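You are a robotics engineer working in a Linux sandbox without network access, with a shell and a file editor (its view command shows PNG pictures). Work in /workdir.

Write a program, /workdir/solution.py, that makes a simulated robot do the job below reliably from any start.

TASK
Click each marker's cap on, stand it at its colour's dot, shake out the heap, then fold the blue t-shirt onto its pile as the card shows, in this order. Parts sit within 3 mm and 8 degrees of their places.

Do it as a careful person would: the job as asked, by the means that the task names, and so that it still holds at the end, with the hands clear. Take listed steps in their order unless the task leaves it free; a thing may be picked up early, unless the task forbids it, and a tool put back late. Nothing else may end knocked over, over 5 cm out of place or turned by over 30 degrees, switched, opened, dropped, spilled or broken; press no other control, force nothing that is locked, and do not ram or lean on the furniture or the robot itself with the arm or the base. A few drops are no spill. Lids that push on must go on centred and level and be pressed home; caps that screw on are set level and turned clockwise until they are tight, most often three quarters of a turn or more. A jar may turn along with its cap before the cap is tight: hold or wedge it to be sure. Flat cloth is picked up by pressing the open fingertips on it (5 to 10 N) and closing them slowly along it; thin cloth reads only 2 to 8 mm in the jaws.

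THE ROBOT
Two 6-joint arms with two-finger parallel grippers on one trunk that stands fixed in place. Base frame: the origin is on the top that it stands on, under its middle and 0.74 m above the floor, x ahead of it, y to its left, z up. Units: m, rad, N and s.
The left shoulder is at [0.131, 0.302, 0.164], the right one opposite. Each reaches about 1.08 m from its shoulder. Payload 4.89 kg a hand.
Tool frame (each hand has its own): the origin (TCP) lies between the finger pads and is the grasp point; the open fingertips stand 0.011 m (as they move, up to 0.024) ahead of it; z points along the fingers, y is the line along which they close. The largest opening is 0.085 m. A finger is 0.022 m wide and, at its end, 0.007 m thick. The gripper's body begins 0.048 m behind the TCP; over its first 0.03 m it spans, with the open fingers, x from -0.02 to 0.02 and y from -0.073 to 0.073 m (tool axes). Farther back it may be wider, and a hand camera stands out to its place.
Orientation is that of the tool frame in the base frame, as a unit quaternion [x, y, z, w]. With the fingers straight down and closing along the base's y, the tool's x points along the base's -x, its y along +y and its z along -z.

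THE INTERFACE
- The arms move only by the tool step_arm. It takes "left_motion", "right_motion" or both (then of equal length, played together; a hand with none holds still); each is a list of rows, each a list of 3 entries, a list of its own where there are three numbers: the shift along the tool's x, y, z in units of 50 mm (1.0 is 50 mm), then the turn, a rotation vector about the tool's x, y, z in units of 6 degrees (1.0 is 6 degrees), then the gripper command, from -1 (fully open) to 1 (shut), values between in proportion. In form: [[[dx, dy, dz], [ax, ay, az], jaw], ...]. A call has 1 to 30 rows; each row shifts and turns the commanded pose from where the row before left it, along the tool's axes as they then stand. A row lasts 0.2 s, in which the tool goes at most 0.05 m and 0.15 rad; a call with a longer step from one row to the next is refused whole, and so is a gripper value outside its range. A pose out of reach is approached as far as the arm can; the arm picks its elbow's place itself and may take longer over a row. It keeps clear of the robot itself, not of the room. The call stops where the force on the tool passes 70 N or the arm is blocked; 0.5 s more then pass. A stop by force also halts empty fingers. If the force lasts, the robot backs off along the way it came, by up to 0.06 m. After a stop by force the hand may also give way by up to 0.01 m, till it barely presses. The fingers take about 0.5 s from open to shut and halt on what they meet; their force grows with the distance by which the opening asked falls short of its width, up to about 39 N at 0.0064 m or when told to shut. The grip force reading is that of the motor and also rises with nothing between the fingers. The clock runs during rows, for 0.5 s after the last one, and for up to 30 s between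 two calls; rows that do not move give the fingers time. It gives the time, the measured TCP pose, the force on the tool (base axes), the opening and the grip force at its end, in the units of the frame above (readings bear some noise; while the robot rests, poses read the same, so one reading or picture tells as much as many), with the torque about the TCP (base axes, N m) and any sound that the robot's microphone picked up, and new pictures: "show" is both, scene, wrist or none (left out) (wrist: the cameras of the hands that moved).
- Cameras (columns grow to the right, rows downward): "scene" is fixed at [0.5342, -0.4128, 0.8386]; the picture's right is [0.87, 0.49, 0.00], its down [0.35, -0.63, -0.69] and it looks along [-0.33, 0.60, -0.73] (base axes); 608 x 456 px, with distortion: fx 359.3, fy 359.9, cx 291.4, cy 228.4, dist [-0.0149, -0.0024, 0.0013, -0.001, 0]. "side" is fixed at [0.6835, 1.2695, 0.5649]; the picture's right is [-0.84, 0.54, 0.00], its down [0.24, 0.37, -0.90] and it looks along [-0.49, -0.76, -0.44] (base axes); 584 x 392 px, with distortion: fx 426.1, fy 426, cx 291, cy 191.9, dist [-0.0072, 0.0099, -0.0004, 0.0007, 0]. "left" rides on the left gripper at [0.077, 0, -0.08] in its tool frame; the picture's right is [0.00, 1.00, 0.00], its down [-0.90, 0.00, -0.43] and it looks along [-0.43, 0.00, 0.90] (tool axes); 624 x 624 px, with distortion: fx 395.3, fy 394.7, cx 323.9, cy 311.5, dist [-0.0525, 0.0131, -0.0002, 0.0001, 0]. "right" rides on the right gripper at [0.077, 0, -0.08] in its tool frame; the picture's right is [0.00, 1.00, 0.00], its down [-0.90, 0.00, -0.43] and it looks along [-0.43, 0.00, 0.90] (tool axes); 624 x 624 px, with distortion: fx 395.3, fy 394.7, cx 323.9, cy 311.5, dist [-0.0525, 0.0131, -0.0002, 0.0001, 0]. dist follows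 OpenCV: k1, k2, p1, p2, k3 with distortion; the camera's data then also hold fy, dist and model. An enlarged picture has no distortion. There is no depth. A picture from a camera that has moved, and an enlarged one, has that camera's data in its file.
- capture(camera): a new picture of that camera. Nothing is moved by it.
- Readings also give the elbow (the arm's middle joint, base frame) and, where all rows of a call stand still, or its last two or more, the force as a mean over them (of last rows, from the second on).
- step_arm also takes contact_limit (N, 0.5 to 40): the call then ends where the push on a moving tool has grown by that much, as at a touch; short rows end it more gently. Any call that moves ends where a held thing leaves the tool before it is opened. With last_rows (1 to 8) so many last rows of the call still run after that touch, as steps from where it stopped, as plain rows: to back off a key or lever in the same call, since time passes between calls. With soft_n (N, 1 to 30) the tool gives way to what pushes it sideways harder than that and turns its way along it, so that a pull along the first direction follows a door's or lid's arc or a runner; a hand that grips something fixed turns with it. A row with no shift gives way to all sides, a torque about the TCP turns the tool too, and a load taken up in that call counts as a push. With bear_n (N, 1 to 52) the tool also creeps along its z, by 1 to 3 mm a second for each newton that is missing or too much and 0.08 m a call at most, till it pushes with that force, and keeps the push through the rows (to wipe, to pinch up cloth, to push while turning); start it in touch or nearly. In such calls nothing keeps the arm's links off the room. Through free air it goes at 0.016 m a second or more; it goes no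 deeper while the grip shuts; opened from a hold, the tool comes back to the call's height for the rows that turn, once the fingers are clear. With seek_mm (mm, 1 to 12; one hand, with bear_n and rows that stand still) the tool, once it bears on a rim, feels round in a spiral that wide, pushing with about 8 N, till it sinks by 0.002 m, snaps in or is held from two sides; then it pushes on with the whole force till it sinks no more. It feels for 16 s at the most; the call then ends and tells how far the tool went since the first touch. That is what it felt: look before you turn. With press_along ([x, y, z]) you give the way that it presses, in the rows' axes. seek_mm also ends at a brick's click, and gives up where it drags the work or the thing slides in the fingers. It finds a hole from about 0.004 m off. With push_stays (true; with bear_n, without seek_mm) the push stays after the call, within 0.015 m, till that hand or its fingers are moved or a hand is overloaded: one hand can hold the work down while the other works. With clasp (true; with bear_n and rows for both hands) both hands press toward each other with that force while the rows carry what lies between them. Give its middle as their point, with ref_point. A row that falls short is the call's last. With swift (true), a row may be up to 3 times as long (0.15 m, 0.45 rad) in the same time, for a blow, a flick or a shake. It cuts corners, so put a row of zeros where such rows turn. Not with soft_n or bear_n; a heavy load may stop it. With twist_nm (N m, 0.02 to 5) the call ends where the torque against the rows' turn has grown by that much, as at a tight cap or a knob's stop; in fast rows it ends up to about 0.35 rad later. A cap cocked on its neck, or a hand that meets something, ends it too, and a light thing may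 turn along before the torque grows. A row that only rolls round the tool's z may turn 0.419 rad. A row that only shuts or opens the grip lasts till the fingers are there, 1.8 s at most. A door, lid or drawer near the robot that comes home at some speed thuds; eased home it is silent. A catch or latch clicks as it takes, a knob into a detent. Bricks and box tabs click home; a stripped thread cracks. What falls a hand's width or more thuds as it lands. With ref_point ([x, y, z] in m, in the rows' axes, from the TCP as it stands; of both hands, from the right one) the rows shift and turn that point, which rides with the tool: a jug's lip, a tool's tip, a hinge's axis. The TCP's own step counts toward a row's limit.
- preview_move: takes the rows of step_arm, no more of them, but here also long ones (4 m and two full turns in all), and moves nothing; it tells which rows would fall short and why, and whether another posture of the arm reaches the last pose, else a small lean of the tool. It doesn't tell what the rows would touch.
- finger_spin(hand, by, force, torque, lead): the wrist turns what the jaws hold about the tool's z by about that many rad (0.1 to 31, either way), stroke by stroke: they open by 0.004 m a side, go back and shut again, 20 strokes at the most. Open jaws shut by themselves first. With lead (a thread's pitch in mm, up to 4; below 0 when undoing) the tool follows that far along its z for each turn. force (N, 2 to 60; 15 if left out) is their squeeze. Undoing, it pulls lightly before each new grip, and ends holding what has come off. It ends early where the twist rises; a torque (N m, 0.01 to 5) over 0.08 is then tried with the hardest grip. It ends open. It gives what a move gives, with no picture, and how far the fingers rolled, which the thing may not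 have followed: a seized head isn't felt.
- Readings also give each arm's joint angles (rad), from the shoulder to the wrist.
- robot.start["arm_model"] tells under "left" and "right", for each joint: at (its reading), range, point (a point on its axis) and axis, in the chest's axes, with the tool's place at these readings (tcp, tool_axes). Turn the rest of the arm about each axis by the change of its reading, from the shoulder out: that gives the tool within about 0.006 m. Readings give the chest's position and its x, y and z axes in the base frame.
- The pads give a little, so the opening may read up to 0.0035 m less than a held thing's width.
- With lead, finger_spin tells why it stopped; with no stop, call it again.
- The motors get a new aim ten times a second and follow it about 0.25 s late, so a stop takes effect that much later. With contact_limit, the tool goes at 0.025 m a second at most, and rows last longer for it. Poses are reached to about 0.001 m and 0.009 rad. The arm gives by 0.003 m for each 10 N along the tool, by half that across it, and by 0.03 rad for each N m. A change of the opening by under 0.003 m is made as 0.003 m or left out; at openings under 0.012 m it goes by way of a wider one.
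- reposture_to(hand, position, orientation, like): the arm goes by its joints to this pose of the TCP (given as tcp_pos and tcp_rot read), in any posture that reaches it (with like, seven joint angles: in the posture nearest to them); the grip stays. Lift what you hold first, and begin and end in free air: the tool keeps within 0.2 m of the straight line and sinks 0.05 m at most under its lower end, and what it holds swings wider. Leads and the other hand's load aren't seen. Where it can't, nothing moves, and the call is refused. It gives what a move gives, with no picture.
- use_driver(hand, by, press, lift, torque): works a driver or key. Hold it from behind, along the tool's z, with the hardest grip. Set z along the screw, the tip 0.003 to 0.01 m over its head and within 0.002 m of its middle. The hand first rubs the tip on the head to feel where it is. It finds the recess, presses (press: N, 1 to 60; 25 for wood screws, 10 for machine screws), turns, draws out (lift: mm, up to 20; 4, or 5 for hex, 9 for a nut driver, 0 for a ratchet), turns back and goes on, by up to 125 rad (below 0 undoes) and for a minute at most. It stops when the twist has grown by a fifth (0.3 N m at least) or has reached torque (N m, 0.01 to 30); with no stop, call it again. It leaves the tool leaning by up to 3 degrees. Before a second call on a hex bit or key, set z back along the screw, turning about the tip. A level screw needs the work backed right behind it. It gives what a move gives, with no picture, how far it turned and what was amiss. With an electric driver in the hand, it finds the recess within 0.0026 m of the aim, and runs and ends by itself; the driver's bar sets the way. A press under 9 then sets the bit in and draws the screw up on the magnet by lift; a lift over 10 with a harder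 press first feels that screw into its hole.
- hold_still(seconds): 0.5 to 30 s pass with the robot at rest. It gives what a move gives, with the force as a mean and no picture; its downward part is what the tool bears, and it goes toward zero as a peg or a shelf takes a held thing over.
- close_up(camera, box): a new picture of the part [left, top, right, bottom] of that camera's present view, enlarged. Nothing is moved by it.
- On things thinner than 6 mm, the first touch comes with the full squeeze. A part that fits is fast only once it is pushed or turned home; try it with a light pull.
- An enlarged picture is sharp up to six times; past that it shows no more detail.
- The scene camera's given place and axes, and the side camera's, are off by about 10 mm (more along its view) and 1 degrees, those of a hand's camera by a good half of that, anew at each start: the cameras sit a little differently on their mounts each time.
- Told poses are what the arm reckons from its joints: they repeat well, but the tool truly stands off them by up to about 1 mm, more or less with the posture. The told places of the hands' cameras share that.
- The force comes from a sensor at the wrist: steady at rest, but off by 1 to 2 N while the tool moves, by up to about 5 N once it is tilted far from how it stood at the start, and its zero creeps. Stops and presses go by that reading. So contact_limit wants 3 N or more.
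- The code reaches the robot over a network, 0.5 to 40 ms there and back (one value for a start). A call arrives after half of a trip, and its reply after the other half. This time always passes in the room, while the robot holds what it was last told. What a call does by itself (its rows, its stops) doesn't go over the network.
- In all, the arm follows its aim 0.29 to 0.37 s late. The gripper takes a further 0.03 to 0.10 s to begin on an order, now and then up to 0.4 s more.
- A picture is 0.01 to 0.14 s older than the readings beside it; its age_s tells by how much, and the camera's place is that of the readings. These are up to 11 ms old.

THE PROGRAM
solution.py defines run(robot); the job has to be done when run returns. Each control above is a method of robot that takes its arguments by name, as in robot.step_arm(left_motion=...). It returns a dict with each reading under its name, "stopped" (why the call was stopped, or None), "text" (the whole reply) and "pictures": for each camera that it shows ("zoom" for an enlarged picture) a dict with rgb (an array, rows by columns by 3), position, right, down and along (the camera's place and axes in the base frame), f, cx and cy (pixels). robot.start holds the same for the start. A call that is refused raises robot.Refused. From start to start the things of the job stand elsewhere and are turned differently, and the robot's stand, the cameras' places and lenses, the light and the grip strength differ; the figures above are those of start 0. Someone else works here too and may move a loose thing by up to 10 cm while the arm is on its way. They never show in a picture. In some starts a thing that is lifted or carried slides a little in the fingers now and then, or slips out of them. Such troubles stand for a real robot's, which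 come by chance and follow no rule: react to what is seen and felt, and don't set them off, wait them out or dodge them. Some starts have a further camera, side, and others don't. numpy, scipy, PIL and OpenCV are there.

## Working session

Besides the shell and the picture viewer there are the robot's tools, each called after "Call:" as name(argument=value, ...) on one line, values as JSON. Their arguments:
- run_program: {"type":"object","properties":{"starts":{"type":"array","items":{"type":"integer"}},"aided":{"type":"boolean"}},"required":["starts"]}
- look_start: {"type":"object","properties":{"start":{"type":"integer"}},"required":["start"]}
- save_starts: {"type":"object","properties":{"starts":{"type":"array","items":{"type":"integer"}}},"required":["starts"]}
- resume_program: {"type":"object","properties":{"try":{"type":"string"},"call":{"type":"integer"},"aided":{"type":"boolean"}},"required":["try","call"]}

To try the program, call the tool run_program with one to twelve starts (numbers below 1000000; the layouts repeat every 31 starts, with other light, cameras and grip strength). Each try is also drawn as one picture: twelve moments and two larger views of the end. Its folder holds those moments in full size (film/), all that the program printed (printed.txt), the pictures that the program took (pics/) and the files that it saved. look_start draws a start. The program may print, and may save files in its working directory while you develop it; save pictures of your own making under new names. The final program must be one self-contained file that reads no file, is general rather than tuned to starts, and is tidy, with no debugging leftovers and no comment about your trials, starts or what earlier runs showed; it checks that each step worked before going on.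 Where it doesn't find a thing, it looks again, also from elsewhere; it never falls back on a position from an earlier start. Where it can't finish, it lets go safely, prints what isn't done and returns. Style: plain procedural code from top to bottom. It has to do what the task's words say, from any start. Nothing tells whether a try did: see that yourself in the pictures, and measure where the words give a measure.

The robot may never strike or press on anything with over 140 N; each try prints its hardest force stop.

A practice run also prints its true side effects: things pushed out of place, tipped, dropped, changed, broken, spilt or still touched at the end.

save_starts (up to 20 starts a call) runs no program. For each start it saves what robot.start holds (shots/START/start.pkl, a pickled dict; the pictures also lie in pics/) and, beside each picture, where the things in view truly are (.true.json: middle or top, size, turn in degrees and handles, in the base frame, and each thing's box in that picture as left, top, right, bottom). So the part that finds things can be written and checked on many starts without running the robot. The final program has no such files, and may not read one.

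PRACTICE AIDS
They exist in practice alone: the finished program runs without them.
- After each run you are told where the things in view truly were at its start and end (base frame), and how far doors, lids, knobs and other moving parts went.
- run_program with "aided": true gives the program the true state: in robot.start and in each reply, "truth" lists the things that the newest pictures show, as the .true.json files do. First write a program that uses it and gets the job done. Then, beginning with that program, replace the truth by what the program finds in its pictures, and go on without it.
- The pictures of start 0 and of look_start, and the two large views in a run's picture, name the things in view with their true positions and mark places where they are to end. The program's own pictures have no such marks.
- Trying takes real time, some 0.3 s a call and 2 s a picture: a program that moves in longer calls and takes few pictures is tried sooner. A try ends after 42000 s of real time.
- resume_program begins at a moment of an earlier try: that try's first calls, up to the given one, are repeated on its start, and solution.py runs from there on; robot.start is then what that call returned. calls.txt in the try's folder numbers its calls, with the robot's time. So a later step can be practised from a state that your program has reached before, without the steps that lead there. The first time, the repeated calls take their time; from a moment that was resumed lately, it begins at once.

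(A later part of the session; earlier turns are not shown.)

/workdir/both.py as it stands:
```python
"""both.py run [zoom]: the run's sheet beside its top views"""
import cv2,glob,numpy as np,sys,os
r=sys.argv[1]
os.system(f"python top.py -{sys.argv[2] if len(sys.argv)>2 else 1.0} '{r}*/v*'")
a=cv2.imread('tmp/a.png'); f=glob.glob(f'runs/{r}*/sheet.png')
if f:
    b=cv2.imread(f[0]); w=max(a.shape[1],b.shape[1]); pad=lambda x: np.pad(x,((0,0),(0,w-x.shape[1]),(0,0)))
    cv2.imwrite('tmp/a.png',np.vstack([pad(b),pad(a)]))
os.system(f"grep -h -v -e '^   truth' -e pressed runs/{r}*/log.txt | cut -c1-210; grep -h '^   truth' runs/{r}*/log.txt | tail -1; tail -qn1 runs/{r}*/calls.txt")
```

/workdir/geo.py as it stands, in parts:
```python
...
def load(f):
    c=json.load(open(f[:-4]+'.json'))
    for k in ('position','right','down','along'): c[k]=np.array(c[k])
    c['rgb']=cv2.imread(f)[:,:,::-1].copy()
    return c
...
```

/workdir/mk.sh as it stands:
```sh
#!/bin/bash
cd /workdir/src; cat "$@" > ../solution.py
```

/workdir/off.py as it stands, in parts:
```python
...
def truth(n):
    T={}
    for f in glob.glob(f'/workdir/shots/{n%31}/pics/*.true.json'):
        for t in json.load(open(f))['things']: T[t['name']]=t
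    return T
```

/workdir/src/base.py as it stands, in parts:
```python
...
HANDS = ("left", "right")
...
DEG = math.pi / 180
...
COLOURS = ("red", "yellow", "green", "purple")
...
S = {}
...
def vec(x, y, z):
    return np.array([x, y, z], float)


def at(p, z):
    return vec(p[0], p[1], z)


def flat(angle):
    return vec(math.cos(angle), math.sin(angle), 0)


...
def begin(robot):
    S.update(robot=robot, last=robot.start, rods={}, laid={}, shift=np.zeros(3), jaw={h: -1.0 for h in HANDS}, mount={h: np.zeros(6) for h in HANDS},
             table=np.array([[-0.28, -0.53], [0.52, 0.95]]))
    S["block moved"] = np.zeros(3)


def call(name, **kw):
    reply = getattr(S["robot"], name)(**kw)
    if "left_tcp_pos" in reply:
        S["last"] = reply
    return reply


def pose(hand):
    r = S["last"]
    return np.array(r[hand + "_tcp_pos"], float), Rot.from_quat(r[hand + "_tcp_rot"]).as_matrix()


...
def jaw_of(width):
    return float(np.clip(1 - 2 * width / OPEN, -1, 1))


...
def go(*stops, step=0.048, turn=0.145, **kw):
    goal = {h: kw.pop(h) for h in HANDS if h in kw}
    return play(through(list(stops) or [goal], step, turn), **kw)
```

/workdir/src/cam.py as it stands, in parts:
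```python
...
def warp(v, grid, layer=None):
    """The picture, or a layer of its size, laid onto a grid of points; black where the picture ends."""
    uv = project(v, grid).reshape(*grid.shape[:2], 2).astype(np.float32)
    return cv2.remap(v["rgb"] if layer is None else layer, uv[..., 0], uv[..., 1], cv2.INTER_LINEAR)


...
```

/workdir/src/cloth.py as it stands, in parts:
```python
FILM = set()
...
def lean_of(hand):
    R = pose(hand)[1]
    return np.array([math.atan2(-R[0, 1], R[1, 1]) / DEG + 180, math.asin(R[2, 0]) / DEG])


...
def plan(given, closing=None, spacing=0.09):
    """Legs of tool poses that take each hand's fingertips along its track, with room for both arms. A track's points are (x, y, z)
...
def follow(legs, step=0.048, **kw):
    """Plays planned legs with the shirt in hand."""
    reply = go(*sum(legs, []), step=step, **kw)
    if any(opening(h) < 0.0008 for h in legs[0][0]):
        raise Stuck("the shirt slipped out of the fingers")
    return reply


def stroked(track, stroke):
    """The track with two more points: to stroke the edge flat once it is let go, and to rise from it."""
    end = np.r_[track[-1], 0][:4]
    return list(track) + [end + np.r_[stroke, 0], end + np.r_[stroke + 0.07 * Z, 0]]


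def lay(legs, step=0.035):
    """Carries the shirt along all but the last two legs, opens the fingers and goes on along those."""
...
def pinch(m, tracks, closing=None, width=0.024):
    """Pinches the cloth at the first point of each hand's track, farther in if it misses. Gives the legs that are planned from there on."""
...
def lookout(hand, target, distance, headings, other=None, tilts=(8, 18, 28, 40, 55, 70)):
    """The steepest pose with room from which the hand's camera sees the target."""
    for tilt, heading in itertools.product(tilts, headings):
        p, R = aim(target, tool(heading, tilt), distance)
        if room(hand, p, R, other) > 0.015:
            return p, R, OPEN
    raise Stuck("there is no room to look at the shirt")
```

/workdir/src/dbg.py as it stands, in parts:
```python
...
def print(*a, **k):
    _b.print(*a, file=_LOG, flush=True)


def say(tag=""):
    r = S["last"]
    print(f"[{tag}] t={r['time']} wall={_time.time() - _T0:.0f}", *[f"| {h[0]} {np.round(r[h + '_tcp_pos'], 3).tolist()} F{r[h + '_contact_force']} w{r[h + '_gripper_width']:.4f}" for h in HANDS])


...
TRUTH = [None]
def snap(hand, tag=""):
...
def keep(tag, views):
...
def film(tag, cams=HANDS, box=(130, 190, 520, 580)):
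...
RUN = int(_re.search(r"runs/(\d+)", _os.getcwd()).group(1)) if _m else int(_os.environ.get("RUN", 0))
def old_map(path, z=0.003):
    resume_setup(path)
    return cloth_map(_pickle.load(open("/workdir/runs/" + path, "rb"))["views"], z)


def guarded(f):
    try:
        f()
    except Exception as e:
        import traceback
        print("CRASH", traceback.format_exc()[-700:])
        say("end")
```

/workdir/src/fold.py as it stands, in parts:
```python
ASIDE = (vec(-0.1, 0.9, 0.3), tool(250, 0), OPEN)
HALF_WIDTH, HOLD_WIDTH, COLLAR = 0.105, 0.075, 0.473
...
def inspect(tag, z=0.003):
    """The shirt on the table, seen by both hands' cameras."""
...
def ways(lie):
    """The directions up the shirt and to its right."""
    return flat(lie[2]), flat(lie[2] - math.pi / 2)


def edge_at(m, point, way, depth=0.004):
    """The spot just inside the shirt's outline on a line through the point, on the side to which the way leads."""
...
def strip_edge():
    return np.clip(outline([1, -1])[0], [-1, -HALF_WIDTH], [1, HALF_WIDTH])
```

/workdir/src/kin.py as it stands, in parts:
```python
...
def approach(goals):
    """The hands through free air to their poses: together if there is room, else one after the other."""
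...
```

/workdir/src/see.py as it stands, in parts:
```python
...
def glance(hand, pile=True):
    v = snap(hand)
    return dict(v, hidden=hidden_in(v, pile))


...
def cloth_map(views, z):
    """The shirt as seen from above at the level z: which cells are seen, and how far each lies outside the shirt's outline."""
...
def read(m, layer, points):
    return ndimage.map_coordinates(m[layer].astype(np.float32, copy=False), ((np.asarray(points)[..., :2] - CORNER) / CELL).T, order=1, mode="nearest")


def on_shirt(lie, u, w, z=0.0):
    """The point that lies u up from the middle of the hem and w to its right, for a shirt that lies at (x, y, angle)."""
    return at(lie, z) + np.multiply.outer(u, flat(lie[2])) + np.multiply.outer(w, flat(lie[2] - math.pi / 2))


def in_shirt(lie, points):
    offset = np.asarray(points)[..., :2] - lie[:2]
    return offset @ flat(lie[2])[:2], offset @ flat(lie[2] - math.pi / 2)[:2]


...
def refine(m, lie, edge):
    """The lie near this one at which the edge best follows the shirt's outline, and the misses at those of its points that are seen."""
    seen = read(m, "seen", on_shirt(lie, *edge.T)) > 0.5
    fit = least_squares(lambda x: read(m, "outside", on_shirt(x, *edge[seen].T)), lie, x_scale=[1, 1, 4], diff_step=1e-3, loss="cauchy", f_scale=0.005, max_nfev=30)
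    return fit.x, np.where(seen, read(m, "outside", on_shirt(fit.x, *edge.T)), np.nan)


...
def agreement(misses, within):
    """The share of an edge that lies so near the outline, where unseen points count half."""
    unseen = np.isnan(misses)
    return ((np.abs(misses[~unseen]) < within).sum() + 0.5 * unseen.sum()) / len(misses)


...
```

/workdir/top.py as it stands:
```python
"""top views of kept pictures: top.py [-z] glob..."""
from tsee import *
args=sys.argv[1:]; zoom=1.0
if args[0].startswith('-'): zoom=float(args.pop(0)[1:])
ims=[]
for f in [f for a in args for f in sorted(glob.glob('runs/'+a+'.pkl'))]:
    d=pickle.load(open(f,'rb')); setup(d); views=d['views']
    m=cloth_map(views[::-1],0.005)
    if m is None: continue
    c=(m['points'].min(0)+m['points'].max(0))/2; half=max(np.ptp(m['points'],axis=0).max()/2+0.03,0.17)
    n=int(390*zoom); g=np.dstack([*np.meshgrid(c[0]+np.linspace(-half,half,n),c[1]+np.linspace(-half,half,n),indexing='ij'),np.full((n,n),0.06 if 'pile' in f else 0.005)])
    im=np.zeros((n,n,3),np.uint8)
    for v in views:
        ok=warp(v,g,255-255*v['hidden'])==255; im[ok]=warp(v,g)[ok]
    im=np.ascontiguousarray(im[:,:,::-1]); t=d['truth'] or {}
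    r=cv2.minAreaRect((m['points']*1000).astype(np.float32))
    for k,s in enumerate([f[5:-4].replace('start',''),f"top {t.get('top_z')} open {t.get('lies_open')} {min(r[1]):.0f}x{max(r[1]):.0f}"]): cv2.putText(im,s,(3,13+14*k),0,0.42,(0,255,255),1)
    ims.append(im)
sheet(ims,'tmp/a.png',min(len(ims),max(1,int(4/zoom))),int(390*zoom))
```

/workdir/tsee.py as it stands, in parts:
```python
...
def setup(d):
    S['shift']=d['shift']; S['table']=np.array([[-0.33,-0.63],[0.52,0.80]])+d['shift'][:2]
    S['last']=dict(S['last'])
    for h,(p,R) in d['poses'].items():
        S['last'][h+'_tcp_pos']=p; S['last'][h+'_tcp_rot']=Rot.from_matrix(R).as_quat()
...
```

View /workdir/tmp/a.png

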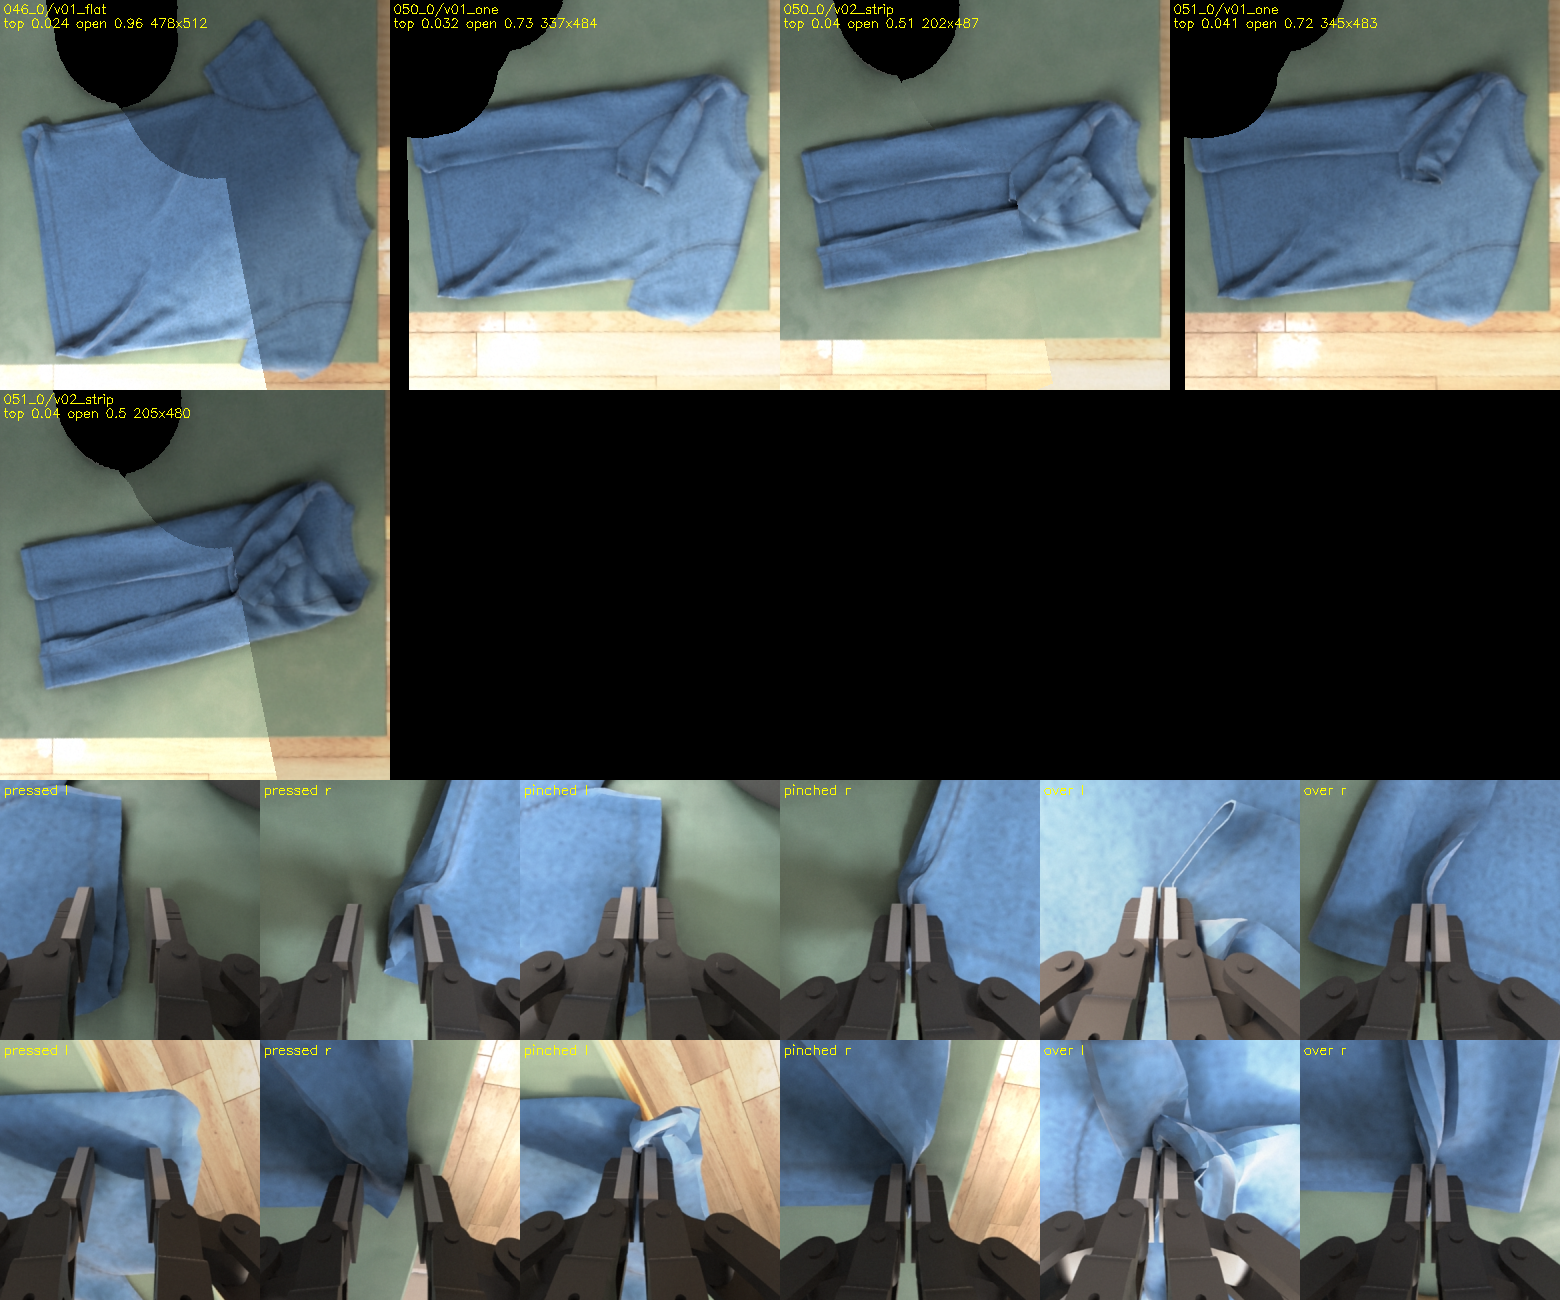

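```bash
cd /workdir && tail -5 runs/050_start0/calls.txt | cut -c1-200; cat > src/g1.py <<'E'

VARS = {52: dict(src="050_start0/v02_strip.pkl", film=HANDS, short=0.006, w=0.065, depth=0.008, width=0.036)}
SCENE = [("scene", (230, 60, 530, 360))]


def look_at_pile():
    centre = vec(0.35, 0.081, 0.06) + S["shift"]
    approach({"left": ASIDE, "right": lookout("right", centre, 0.40, (120, 140, 100, 160), ASIDE)})
    views = [glance("right", False)]
    approach({"right": lookout("right", centre, 0.36, (100, 120, 80), ASIDE, (65, 55))})
    views.append(glance("right", False))
    keep("pile", views[:1])
    if _LOG:
        cv2.imwrite("oblique.png", views[1]["rgb"][:, :, ::-1])


def rim(m, lie, u, w, way):
    return np.array(in_shirt(lie, edge_at(m, on_shirt(lie, u, w), way, 0)))


def collar_end(m, lie):
    """The lie of a strip, put right by the edges that show near its collar."""
    up, out = ways(lie)
    for _ in range(2):
        us = np.arange(0.30, 0.43, 0.02)
        middles = [np.mean([rim(m, lie, u, s * HALF_WIDTH, s * out)[1] for s in (-1, 1)]) for u in us]
        top = np.mean([rim(m, lie, COLLAR, w, up)[0] for w in (-0.06, -0.03, 0, 0.03, 0.06)])
        lie = np.r_[on_shirt(lie, top - COLLAR, np.median(middles))[:2], lie[2]]
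    return lie


def fold_hem(m, lie):
    up, out = ways(lie)
    lie = collar_end(m, lie)
    sides = [rim(m, lie, 0.03, s * HALF_WIDTH, s * out)[1] for s in (-1, 1)]
    across = {"right": sides[0] + 0.015, "left": sides[1] - 0.015}
    spots = {h: edge_at(m, on_shirt(lie, 0, w), -up) for h, w in across.items()}
    drag = (on_shirt(lie, COLLAR, 0)[1] - 0.47) / up[1]
    moved = np.r_[on_shirt(lie, -drag, 0)[:2] + [0.03, 0], lie[2] + 4 * DEG]
    print(lie, spots, across, drag, moved)
    steps = [(0.2, 0.07), (0.02, 0.10), (0.13, 0.21), (0.3, 0.19), (0.40, 0.09), (COLLAR - 0.02, 0.03)]
    legs = pinch(m, {h: [spot] + [on_shirt(moved, u, across[h], z) for u, z in steps] for h, spot in spots.items()}, {h: up for h in HANDS})
    follow(legs[:4], step=0.035)
    views = [glance(h) for h in HANDS]
    keep("dragged", views)
    if _LOG:
        m = cloth_map(views, 0.008)
        moved = collar_end(m, moved)
        print("dragged", moved, on_shirt(moved, COLLAR, 0))
    holds = {h: edge_at(m, on_shirt(moved, COLLAR, w), ways(moved)[0], V["depth"]) if _LOG else on_shirt(moved, COLLAR, w) for h, w in (("left", -V["w"]), ("right", V["w"]))}
    middle = np.mean(list(across.values()))
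    lay(plan({h: stroked([on_shirt(moved, u, w - middle, z) for u, z in [(0.40, 0.09), (COLLAR - V["short"], 0.018)]], 0.025 * up) for h, w in across.items()}), step=0.03)
    return moved, holds


def by_end(m, lie, spots):
    up, out = ways(lie)
    centre, tracks = vec(0.35, 0.081, 0.05) + S["shift"], {}
    span = np.linalg.norm(spots["left"] - spots["right"])
    print(spots, span)
    turn = -lie[2] / DEG
    for (h, spot), s in zip(spots.items(), (1, -1)):
        tracks[h] = [spot + 0.001 * Z, at(spot - 0.07 * up, 0.14), at(spot - 0.13 * up, 0.3)]
        tracks[h] += [np.r_[vec(0.48, 0.25, 0.33) + s * span / 2 * flat(lie[2] + math.pi / 2 + turn * DEG / 2), turn / 2]]
        tracks[h] += stroked([np.r_[centre + vec(x, s * span / 2, z), turn] for x, z in [(0.135, 0.28), (0.135, 0.235), (0.08, 0.205), (-0.015, 0.12), (-0.108, 0.022)]], -0.02 * X)
    legs = pinch(m, tracks, {h: up for h in HANDS}, V["width"])
    follow(legs[:4], 0.035)
    film("hang", SCENE)
    lay(legs[4:], 0.025)


def run(robot):
    global V
    begin(robot)
    V = VARS[RUN]
    def job():
        m = old_map(V["src"], 0.005)
        FILM.update(V.get("film", ()))
        lie, miss = refine(m, np.array([0.345, 0.3, 99 * DEG]), strip_edge())
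        print(V, lie, agreement(miss, 0.008))
        lie, holds = fold_hem(m, lie)
        if _LOG:
            m = inspect("half", 0.01)
        else:
            m = dict(m, points=m["points"] - [-0.08, 0.29])
        by_end(m, lie, holds)
        look_at_pile()
    guarded(job)
E
./mk.sh base.py kin.py cam.py dbg.py rods.py markers.py cloth.py see.py fold.py g1.py; time python dry3.py 050_start0/v02_strip.pkl 52
```

```text
84 163.9 s step_arm
85 163.9 s capture
86 167.8 s step_arm
87 171.2 s step_arm
88 171.2 s capture
!! {'src': '050_start0/v02_strip.pkl', 'film': ('left', 'right'), 'short': 0.006, 'w': 0.065, 'depth': 0.008, 'width': 0.036} [0.342 0.294 1.721] 0.7
!! [0.338 0.297 1.721] {'right': array([0.263, 0.286, 0.   ]), 'left': array([0.425, 0.315, 0.   ])} {'right': np.float64(-0.07600000000000003), 'left': np.float64(0.08900000000000007)} 0.2980445421655856 [0.413 0.002 1.791]
!! pinch right [0.263 0.286 0.001] [129.  -0.] left [0.425 0.315 0.001] [169.  15.] cost 13
!! {'left': array([0.246, 0.45 , 0.   ]), 'right': array([0.373, 0.478, 0.   ])} 0.12999999999999998
!! pinch left [0.246 0.45  0.002] [173.  15.] right [0.373 0.478 0.002] [313. -30.] cost 19
!! time 61.8
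real	0m5.395s
user	0m5.506s
sys	0m0.192s
```

Call:
resume_program(try="050_start0", call=88, aided=true)

```text
start 0: the program ran to its end; ended at 261 s after 42 calls; force stops 1, the hardest at 82 N; side effects: none; picture: runs/052_start0/film.png
truly, at the start (base frame, m): red marker middle [0.34, -0.121, 0.017], turned 105.0 degrees; yellow marker middle [0.45, -0.121, 0.017], turned 105.0 degrees; green marker middle [0.285, -0.121, 0.017], turned 105.0 degrees; purple marker middle [0.395, -0.121, 0.017], turned 105.0 degrees; red marker cap middle [0.172, -0.002, 0.019], turned 171.0 degrees; yellow marker cap middle [0.1, -0.115, 0.019], turned -92.0 degrees; green marker cap middle [0.25, -0.17, 0.019], turned -82.0 degrees; purple marker cap middle [0.097, -0.161, 0.019], turned 22.0 degrees; blue t-shirt middle [0.051, 0.949, -0.005], its own corners (two of the hem, then the upper outer ends) [[0.031, 0.87, -0.038], [0.028, 0.948, -0.039], [0.151, 0.946, -0.039], [-0.032, 0.903, -0.037]], the middle of its top edge [0.12, 1.029, -0.038], 17% lying open; folded blue t-shirt middle [0.35, 0.081, 0.04], turned 91.0 degrees; folded blue t-shirt middle [0.342, 0.076, 0.019], turned 89.0 degrees; class board middle [0.285, -0.002, 0.011], turned 90.0 degrees
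truly, at the end (base frame, m): red marker middle [0.34, -0.121, 0.017], turned 104.0 degrees; yellow marker middle [0.45, -0.121, 0.017], turned 104.0 degrees; green marker middle [0.285, -0.121, 0.017], turned 104.0 degrees; purple marker middle [0.395, -0.121, 0.017], turned 104.0 degrees; red marker cap middle [0.172, 0.0, 0.019], turned 88.0 degrees; yellow marker cap middle [0.098, -0.115, 0.019], turned -175.0 degrees; green marker cap middle [0.248, -0.171, 0.019], turned -167.0 degrees; purple marker cap middle [0.097, -0.158, 0.018], turned 102.0 degrees; blue t-shirt middle [0.361, 0.102, 0.06], its own corners (two of the hem, then the upper outer ends) [[0.209, 0.003, 0.051], [0.281, 0.13, 0.1], [0.385, 0.091, 0.058], [0.54, 0.047, -0.028]], the middle of its top edge [0.333, 0.134, 0.098], 35% lying open; class board middle [0.285, -0.002, 0.011], turned 90.0 degrees; folded blue t-shirt middle [0.35, 0.081, 0.04], turned 91.0 degrees; folded blue t-shirt middle [0.342, 0.076, 0.019], turned 89.0 degrees; marker block middle [0.127, 0.108, 0.029], turned 90.0 degrees
```

```bash
cd /workdir && python both.py 052
```

```text
{'src': '050_start0/v02_strip.pkl', 'film': ('left', 'right'), 'short': 0.006, 'w': 0.065, 'depth': 0.008, 'width': 0.036} [0.342 0.294 1.721] 0.7
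[0.338 0.297 1.721] {'right': array([0.263, 0.286, 0.   ]), 'left': array([0.425, 0.315, 0.   ])} {'right': np.float64(-0.07600000000000003), 'left': np.float64(0.08900000000000007)} 0.2980445421655856 [0.413 0
[pinch right [0.264 0.287 0.004] [129.   0.] left [0.427 0.316 0.003] [168.  15.] cost 13] t=189.1 wall=285 | l [0.423, 0.317, 0.029] F[1.1, 4.5, 19.4] w0.0016 | r [0.264, 0.287, 0.027] F[2.2, 0.5, 14.7] w0.003
[dragged] t=194.3 wall=356 | l [0.429, 0.315, 0.209] F[0.4, 0.4, -0.9] w0.0016 | r [0.272, 0.276, 0.208] F[0.6, 0.5, -0.2] w0.0021
dragged [0.411 0.014 1.791] [0.308 0.476 0.   ]
[half] t=213.3 wall=444 | l [-0.102, 0.899, 0.301] F[-0.3, 0.3, -0.5] w0.0849 | r [0.318, 0.329, 0.39] F[0.3, 0.2, -0.6] w0.0851
{'left': array([0.246, 0.455, 0.   ]), 'right': array([0.374, 0.478, 0.   ])} 0.13009611831257692
   ## step_arm stops so far: 1, the hardest at 82 N 
stopped: stopped in row 3 (left hand): the force on the tool passed its limit at 82 N (the readings are from after the stop); the commanded pose is now the measured one
[pinch left [0.249 0.457 0.007] [172.  15.] right [0.374 0.479 0.004] [313. -30.] cost 18] t=230.9 wall=523 | l [0.245, 0.457, 0.033] F[1.3, -0.3, 9.8] w0.0053 | r [0.376, 0.477, 0.03] F[-0.4, 0.5, 2.6] w0.0037
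   ## step_arm stops so far: 1, the hardest at 82 N 
   ## step_arm stops so far: 1, the hardest at 82 N 
   ## step_arm stops so far: 1, the hardest at 82 N 
   ## step_arm stops so far: 1, the hardest at 82 N 
   ## step_arm stops so far: 1, the hardest at 82 N 
   ## step_arm stops so far: 1, the hardest at 82 N 
   ## step_arm stops so far: 1, the hardest at 82 N 
[pile] t=260.8 wall=744 | l [-0.097, 0.9, 0.304] F[0.6, 0.0, -0.5] w0.0851 | r [0.396, -0.171, 0.162] F[0.0, 0.7, 1.4] w0.0851
   truth pile {'corners': [[0.532, 0.017, -0.006], [0.47, 0.15, 0.057], [0.221, 0.158, 0.071], [0.192, -0.015, 0.021]], 'top_z': 0.109, 'own_corners': [[0.209, 0.003, 0.051], [0.281, 0.13, 0.1], [0.385, 0.091, 0.058], [0.54, 0.047, -0.028]], 'lies_open': 0.35, 'neck': [0.333, 0.134, 0.098]}
130 260.8 s capture
```

View /workdir/tmp/a.png

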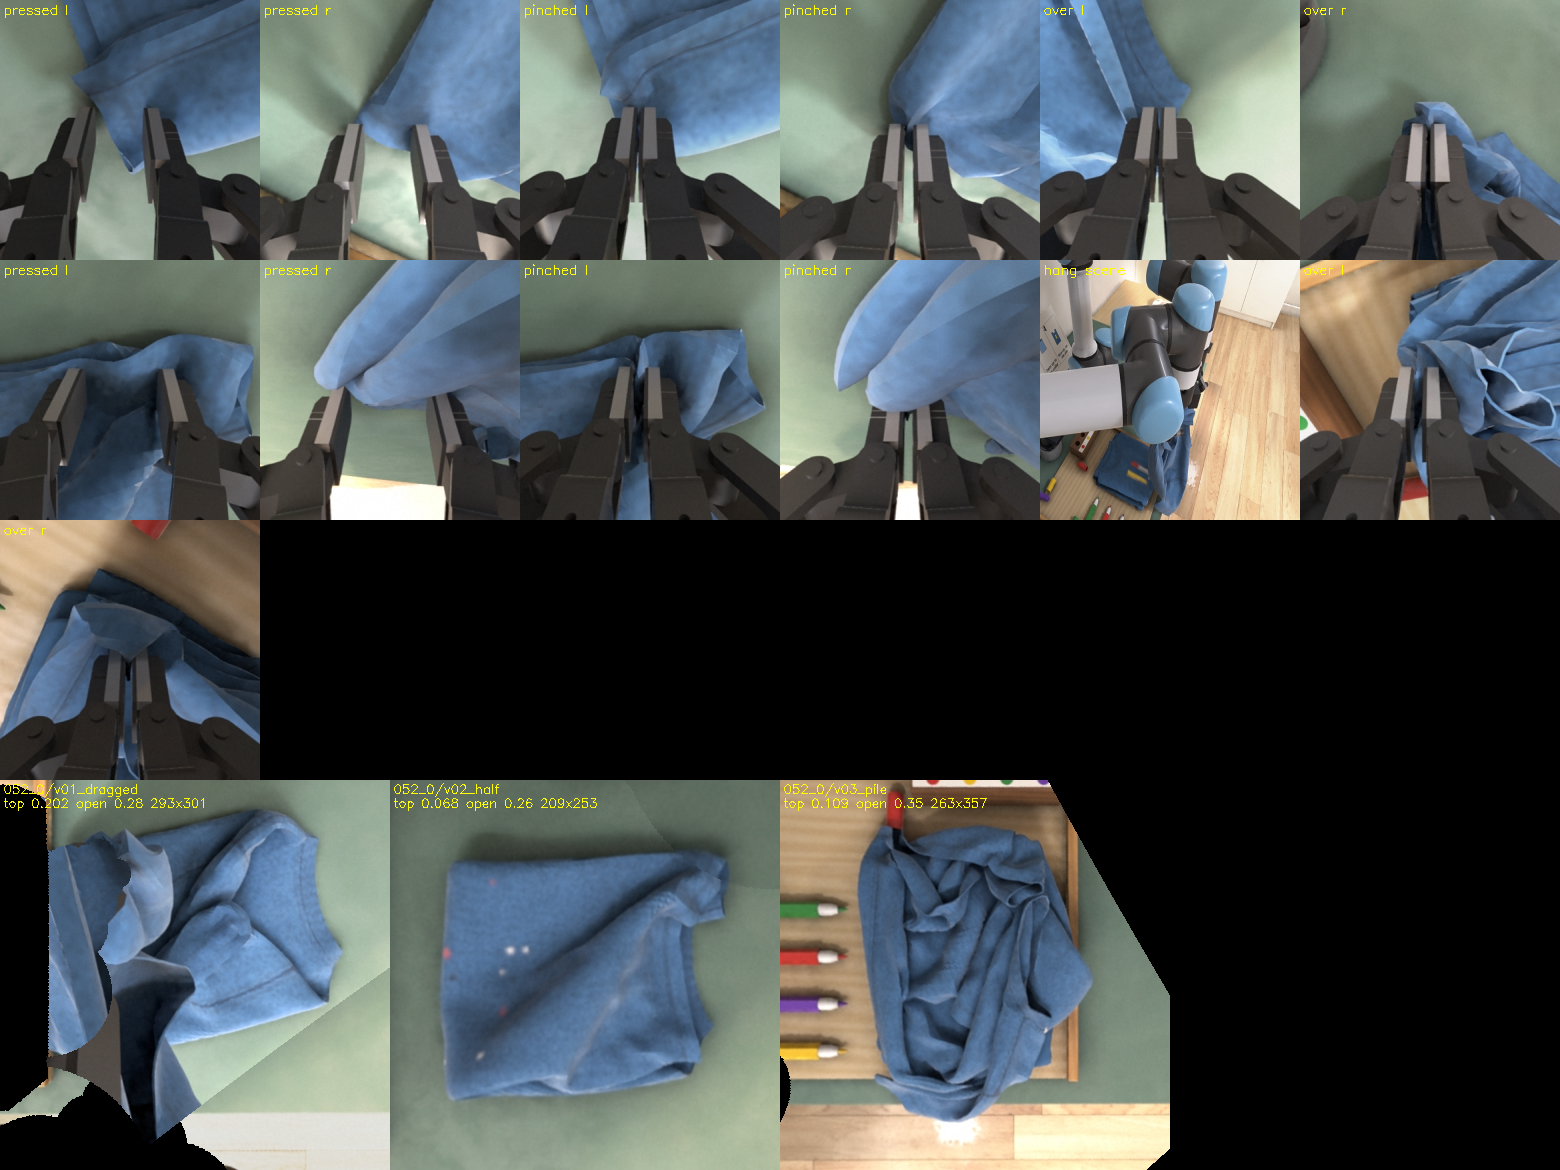

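```bash
cd /workdir && grep truth runs/052*/log.txt | cut -c1-330; grep pressed runs/052*/log.txt; cat > tmp/o.py <<'E'
import sys; sys.path.insert(0,'/workdir')
from tsee import *
def top(f,c,half,z,n=620,marks=()):
    d=pickle.load(open('runs/'+f,'rb')); setup(d)
    g=np.dstack([*np.meshgrid(c[0]+np.linspace(-half,half,n),c[1]+np.linspace(-half,half,n),indexing='ij'),np.full((n,n),z)])
    out=[]
    for v in d['views']:
        im=np.ascontiguousarray(warp(v,g)[:,:,::-1]); t=d['truth']
        for p,col in [(p,(0,0,255)) for p in t['own_corners'][:2]+[t['neck']]]+[(p,(0,255,255)) for p in marks]:
            q=((np.array(p[:2])-c)/half/2+0.5)*n; cv2.circle(im,(int(q[1]),int(q[0])),4,col,-1)
        out.append(im)
    return out
if __name__=='__main__':
    c=np.array([0.33,0.37]); M=[(0.246,0.455),(0.374,0.478)]
    a=top('052_start0/v01_dragged.pkl',c,0.17,0.005,500,M)+top('052_start0/v02_half.pkl',c,0.17,0.01,500,M)
    cv2.imwrite('tmp/a.png',np.vstack([np.hstack(a[:2]),np.hstack(a[2:])]))
E
python tmp/o.py
```

```text
   truth dragged {'corners': [[0.455, 0.245, 0.03], [0.4, 0.482, 0.006], [0.246, 0.473, 0.002], [0.259, 0.23, 0.014]], 'top_z': 0.202, 'own_corners': [[0.408, 0.315, 0.174], [0.29, 0.27, 0.179], [0.365, 0.329, 0.013], [0.319, 0.395, 0.036]], 'lies_open': 0.28, 'neck': [0.307, 0.474, 0.002]}
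   truth half {'corners': [[0.421, 0.288, 0.018], [0.406, 0.489, 0.005], [0.226, 0.521, 0.002], [0.226, 0.287, 0.021]], 'top_z': 0.068, 'own_corners': [[0.374, 0.482, 0.007], [0.263, 0.512, 0.016], [0.349, 0.346, 0.012], [0.319, 0.429, 0.023]], 'lies_open': 0.26, 'neck': [0.311, 0.491, 0.002]}
   truth pile {'corners': [[0.532, 0.017, -0.006], [0.47, 0.15, 0.057], [0.221, 0.158, 0.071], [0.192, -0.015, 0.021]], 'top_z': 0.109, 'own_corners': [[0.209, 0.003, 0.051], [0.281, 0.13, 0.1], [0.385, 0.091, 0.058], [0.54, 0.047, -0.028]], 'lies_open': 0.35, 'neck': [0.333, 0.134, 0.098]}
[pressed] t=187.2 wall=261 | l [0.422, 0.317, 0.029] F[-2.5, 2.4, 14.4] w0.0239 | r [0.264, 0.286, 0.027] F[0.0, -0.9, 9.1] w0.0239
[pressed] t=228.9 wall=480 | l [0.243, 0.456, 0.031] F[-1.5, -1.2, 18.4] w0.0368 | r [0.376, 0.477, 0.028] F[0.0, 0.9, 4.5] w0.0368
```

View /workdir/tmp/a.png

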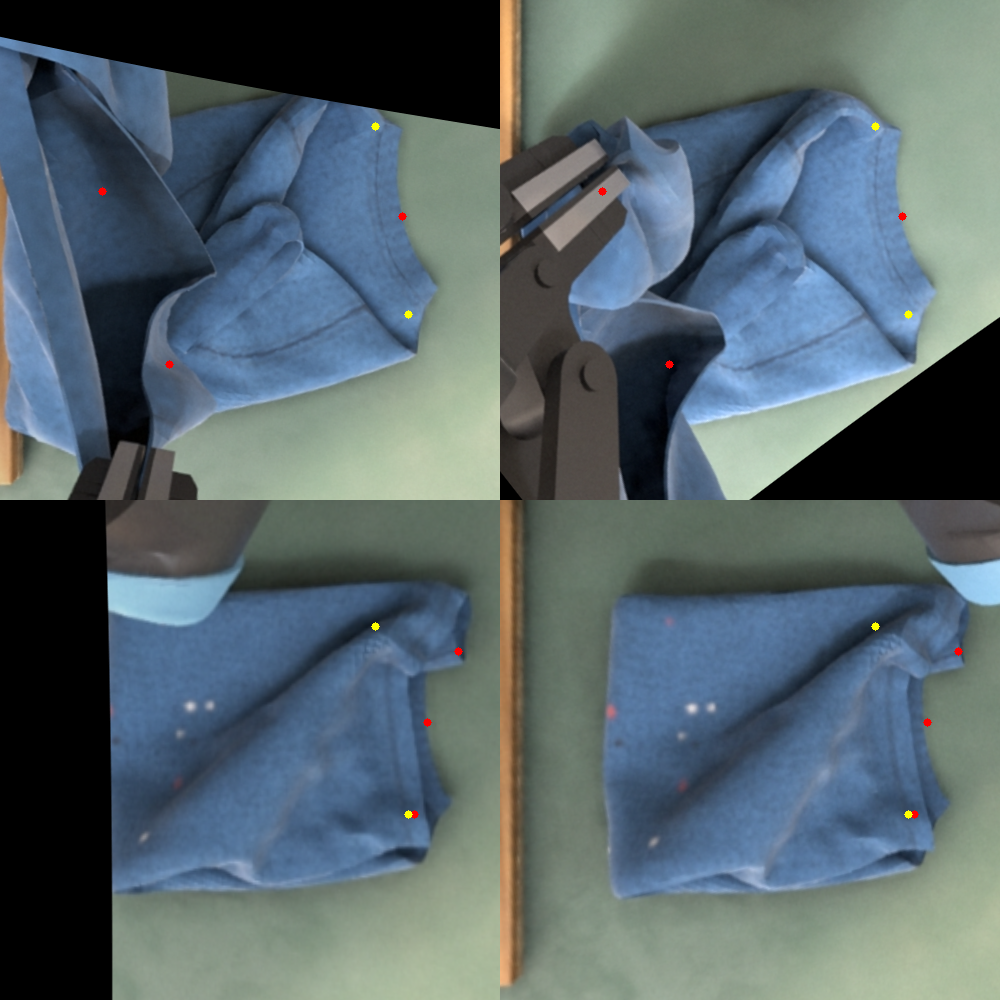

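```bash
cd /workdir && cat > tmp/p.py <<'E'
import sys; sys.path.insert(0,'/workdir')
from tsee import *
exec(open('src/fold.py').read())
def lean2(R): return (round((math.atan2(-R[0,1],R[1,1])/DEG+180)%360),round(math.asin(R[2,0])/DEG))
for shift in [(0,0),(0,0.1),(0,-0.1),(0.05,0.05)]:
    S['shift']=vec(*shift,0); S['table']=np.array([[-0.33,-0.63],[0.52,0.80]])+shift
    S['block moved']=-Y*max(0,shift[1]-0.01-shift[0]/3)
    S['rods']={c:dict(kind='standing',length=0.142,centre=vec(0.119,0.048+0.04*k,0.088)+S['shift']+S['block moved'],axis=Z) for k,c in enumerate(COLOURS)}
    for name,c,ang in [('hem',vec(0.345,0.30,0)+S['shift'],100)]+[('col',vec(x+shift[0],y,0),a) for x in (0.33,0.37) for y in (0.39,0.42,0.45) for a in (105,)]:
        up,out=flat(ang*DEG),flat((ang-90)*DEG)
        row=[]
        for s in (1,-1):
            try:
                legs=plan({'left':[c-s*0.06*out+0.07*Z,c-s*0.06*out],'right':[c+s*0.06*out+0.07*Z,c+s*0.06*out]},{h:up for h in HANDS})
                row.append((round(S['plan cost']),[lean2(legs[1][-1][h][1]) for h in HANDS]))
            except Stuck: row.append(None)
        print(shift,name,c[:2],ang,row)
E
python tmp/p.py
```

```text
(0, 0) hem [0.345 0.3  ] 100 [(2, [(190, 0), (10, -15)]), (3, [(350, -15), (210, -15)])]
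(0, 0) col [0.33 0.39] 105 [(8, [(175, 15), (335, -30)]), (12, [(195, 45), (155, 30)])]
(0, 0) col [0.33 0.42] 105 [(10, [(175, 15), (315, -30)]), (12, [(195, 45), (335, -30)])]
(0, 0) col [0.33 0.45] 105 [(10, [(175, 15), (315, -30)]), (14, [(195, 45), (335, -30)])]
(0, 0) col [0.37 0.39] 105 [(9, [(195, 0), (335, -15)]), (11, [(35, -30), (335, -30)])]
(0, 0) col [0.37 0.42] 105 [(9, [(195, 15), (315, -30)]), (12, [(195, 45), (335, -30)])]
(0, 0) col [0.37 0.45] 105 [(12, [(195, 15), (135, 45)]), (12, [(195, 45), (335, -30)])]
(0, 0.1) hem [0.345 0.4  ] 100 [(7, [(190, 15), (330, -30)]), (12, [(190, 45), (150, 30)])]
(0, 0.1) col [0.33 0.39] 105 [(8, [(175, 15), (335, -30)]), (14, [(355, -15), (115, 30)])]
(0, 0.1) col [0.33 0.42] 105 [(10, [(175, 15), (315, -30)]), (12, [(195, 45), (335, -30)])]
(0, 0.1) col [0.33 0.45] 105 [(10, [(175, 15), (315, -30)]), (14, [(195, 45), (335, -30)])]
(0, 0.1) col [0.37 0.39] 105 [(9, [(195, 0), (335, -15)]), (11, [(195, 45), (175, 15)])]
(0, 0.1) col [0.37 0.42] 105 [(9, [(195, 15), (315, -30)]), (12, [(195, 45), (335, -30)])]
(0, 0.1) col [0.37 0.45] 105 [(12, [(195, 15), (135, 45)]), (12, [(195, 45), (335, -30)])]
(0, -0.1) hem [0.345 0.2  ] 100 [(1, [(190, -15), (10, 0)]), (1, [(10, -15), (190, -15)])]
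(0, -0.1) col [0.33 0.39] 105 [(8, [(175, 15), (335, -30)]), (12, [(195, 45), (155, 30)])]
(0, -0.1) col [0.33 0.42] 105 [(10, [(175, 15), (315, -30)]), (12, [(195, 45), (335, -30)])]
(0, -0.1) col [0.33 0.45] 105 [(10, [(175, 15), (315, -30)]), (14, [(195, 45), (335, -30)])]
(0, -0.1) col [0.37 0.39] 105 [(9, [(195, 0), (335, -15)]), (11, [(35, -30), (335, -30)])]
(0, -0.1) col [0.37 0.42] 105 [(9, [(195, 15), (315, -30)]), (12, [(195, 45), (335, -30)])]
(0, -0.1) col [0.37 0.45] 105 [(12, [(195, 15), (135, 45)]), (12, [(195, 45), (335, -30)])]
(0.05, 0.05) hem [0.395 0.35 ] 100 [(2, [(190, 0), (350, -15)]), (7, [(190, 45), (190, 15)])]
(0.05, 0.05) col [0.38 0.39] 105 [(7, [(195, 0), (135, 15)]), (9, [(35, -30), (335, -15)])]
(0.05, 0.05) col [0.38 0.42] 105 [(9, [(195, 15), (315, -30)]), (12, [(195, 45), (335, -30)])]
(0.05, 0.05) col [0.38 0.45] 105 [(12, [(195, 0), (295, -30)]), (12, [(195, 45), (335, -30)])]
(0.05, 0.05) col [0.42 0.39] 105 [(7, [(195, 0), (135, 15)]), (6, [(195, 45), (195, 15)])]
(0.05, 0.05) col [0.42 0.42] 105 [(11, [(195, 0), (115, 30)]), (8, [(195, 45), (355, -15)])]
(0.05, 0.05) col [0.42 0.45] 105 [(11, [(195, 0), (115, 30)]), (10, [(195, 30), (135, 15)])]
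```

```bash
cd /workdir && python - <<'E'
s=open('src/g1.py').read()
head=s[:s.index('def fold_hem')].replace(s[s.index('VARS'):s.index('SCENE =')],'''VARS = {53: dict(src="050_start0/v02_strip.pkl", film=HANDS, w=0.06, depth=0.014, width=0.04, force=14)}
''')
open('src/g2.py','w').write(head+'''def truth(tag):
    snap("left")
    t = TRUTH[0]
    say(tag)
    if t:
        print("   truth", tag, t["own_corners"], t["neck"], t["top_z"])


def bear(hands, widths, force):
    return call("step_arm", **{h + "_motion": [[[0, 0, 0], [0, 0, 0], jaw_of(w)] for w in widths] for h in hands}, bear_n=force)


def fold_hem(m, lie):
    up, out = ways(lie)
    lie = collar_end(m, lie)
    middle = np.mean([rim(m, lie, 0.03, s * HALF_WIDTH, s * out)[1] for s in (-1, 1)])
    across = {"left": -V["w"], "right": V["w"]}
    spots = {h: edge_at(m, on_shirt(lie, 0, w + middle), -up) for h, w in across.items()}
    moved = np.r_[on_shirt((0.365, 0.385, 104 * DEG), -COLLAR, 0)[:2], 104 * DEG]
    print(lie, spots, across, moved)
    steps = [(0.3, 0.06), (0.10, 0.13), (0.07, 0.17), (0.14, 0.23), (0.26, 0.23), (0.39, 0.11), (COLLAR - 0.02, 0.03)]
    legs = pinch(m, {h: [spot] + [on_shirt(moved, u, across[h], z) for u, z in steps] for h, spot in spots.items()}, {h: up for h in HANDS})
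    follow(legs[:5], step=0.035)
    views = [glance(h) for h in HANDS]
    keep("dragged", views)
    if _LOG:
        m = cloth_map(views, 0.006)
        moved = collar_end(m, moved)
        print("dragged", moved, on_shirt(moved, COLLAR, 0))
    up = ways(moved)[0]
    holds = {h: edge_at(m, on_shirt(moved, COLLAR, w), up, V["depth"]) if _LOG else on_shirt(moved, COLLAR, w) for h, w in across.items()}
    print("holds", holds)
    centre, turn, span = vec(0.35, 0.081, 0.05) + S["shift"], -moved[2] / DEG, np.linalg.norm(holds["left"] - holds["right"])
    tracks = {}
    for (h, spot), s in zip(holds.items(), (1, -1)):
        tracks[h] = [at(spot - 0.07 * up, 0.11), at(spot, 0.03), at(spot, 0.012), at(spot - 0.06 * up, 0.16), at(spot - 0.10 * up, 0.33)]
        tracks[h] += [np.r_[centre + vec(0.12, 0.07, 0.29) + s * span / 2 * flat(moved[2] + math.pi / 2 + turn * DEG / 2), turn / 2]]
        tracks[h] += stroked([np.r_[centre + vec(x, s * span / 2, z), turn] for x, z in [(0.125, 0.28), (0.125, 0.235), (0.08, 0.21), (-0.015, 0.12), (-0.108, 0.025)]], -0.01 * X + 0.005 * Z)
    legs = plan(tracks)
    follow(legs[:3], step=0.03)
    film("laid", FILM)
    truth("laid " + " ".join(f"{h} {lean_of(h).round()}" for h in HANDS))
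    go({h: (*pose(h), V["width"]) for h in HANDS})
    bear(HANDS, [V["width"]] * 5, V["force"])
    say("pressed"); film("pressed", FILM)
    bear(HANDS, [0.03, 0.022, 0.015, 0, 0], V["force"])
    S["jaw"] = {h: 1.0 for h in HANDS}
    say("pinched"); film("pinched", FILM)
    follow(legs[3:7], step=0.035)
    truth("hang"); film("hang", FILM); film("hang", SCENE)
    lay(legs[7:], 0.025)


def run(robot):
    global V
    begin(robot)
    V = VARS[RUN]
    def job():
        m = old_map(V["src"], 0.005)
        FILM.update(V.get("film", ()))
        lie, miss = refine(m, np.array([0.345, 0.3, 99 * DEG]), strip_edge())
        fold_hem(m, lie)
        look_at_pile()
    guarded(job)
''')
E
./mk.sh base.py kin.py cam.py dbg.py rods.py markers.py cloth.py see.py fold.py g2.py; time python dry3.py 050_start0/v02_strip.pkl 53
```

```text
!! [0.338 0.297 1.721] {'left': array([0.285, 0.291, 0.   ]), 'right': array([0.403, 0.312, 0.   ])} {'left': -0.06, 'right': 0.06} [ 0.479 -0.074  1.815]
!! pinch left [0.285 0.291 0.001] [189.  -0.] right [0.403 0.312 0.001] [349. -15.] cost 6
!! holds {'left': array([0.307, 0.37 , 0.   ]), 'right': array([0.423, 0.4  , 0.   ])}
!!    truth laid left [189.   0.] right [329. -15.] [[0.031, 0.87, -0.038], [0.028, 0.948, -0.039], [0.151, 0.946, -0.039], [-0.032, 0.903, -0.037]] [0.12, 1.029, -0.038] 0.088
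!! pinched
!!    truth hang [[0.031, 0.87, -0.038], [0.028, 0.948, -0.039], [0.151, 0.946, -0.039], [-0.032, 0.903, -0.037]] [0.12, 1.029, -0.038] 0.088
!! time 55.7
real	0m5.770s
user	0m5.749s
sys	0m0.247s
```

Call:
resume_program(try="050_start0", call=88, aided=true)

```text
start 0: the program ran to its end; ended at 240 s after 38 calls; force stops 1, the hardest at 100 N; side effects: none; picture: runs/053_start0/film.png
truly, at the start (base frame, m): red marker middle [0.34, -0.121, 0.017], turned 105.0 degrees; yellow marker middle [0.45, -0.121, 0.017], turned 105.0 degrees; green marker middle [0.285, -0.121, 0.017], turned 105.0 degrees; purple marker middle [0.395, -0.121, 0.017], turned 105.0 degrees; red marker cap middle [0.172, -0.002, 0.019], turned 171.0 degrees; yellow marker cap middle [0.1, -0.115, 0.019], turned -92.0 degrees; green marker cap middle [0.25, -0.17, 0.019], turned -82.0 degrees; purple marker cap middle [0.097, -0.161, 0.019], turned 22.0 degrees; blue t-shirt middle [0.051, 0.949, -0.005], its own corners (two of the hem, then the upper outer ends) [[0.031, 0.87, -0.038], [0.028, 0.948, -0.039], [0.151, 0.946, -0.039], [-0.032, 0.903, -0.037]], the middle of its top edge [0.12, 1.029, -0.038], 17% lying open; folded blue t-shirt middle [0.35, 0.081, 0.04], turned 91.0 degrees; folded blue t-shirt middle [0.342, 0.076, 0.019], turned 89.0 degrees; class board middle [0.285, -0.002, 0.011], turned 90.0 degrees
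truly, at the end (base frame, m): red marker middle [0.34, -0.121, 0.017], turned 105.0 degrees; yellow marker middle [0.45, -0.121, 0.017], turned 105.0 degrees; green marker middle [0.285, -0.121, 0.017], turned 105.0 degrees; purple marker middle [0.395, -0.121, 0.017], turned 105.0 degrees; red marker cap middle [0.172, 0.0, 0.019], turned 88.0 degrees; yellow marker cap middle [0.098, -0.115, 0.019], turned -175.0 degrees; green marker cap middle [0.248, -0.171, 0.019], turned -167.0 degrees; purple marker cap middle [0.097, -0.158, 0.018], turned 102.0 degrees; blue t-shirt middle [0.339, 0.038, 0.071], its own corners (two of the hem, then the upper outer ends) [[0.24, 0.017, 0.086], [0.215, 0.108, 0.066], [0.367, 0.008, 0.072], [0.289, 0.05, 0.068]], the middle of its top edge [0.245, 0.022, 0.08], 27% lying open; class board middle [0.285, -0.002, 0.011], turned 90.0 degrees; folded blue t-shirt middle [0.35, 0.081, 0.04], turned 91.0 degrees; folded blue t-shirt middle [0.342, 0.076, 0.019], turned 89.0 degrees; marker block middle [0.127, 0.108, 0.029], turned 90.0 degrees
```

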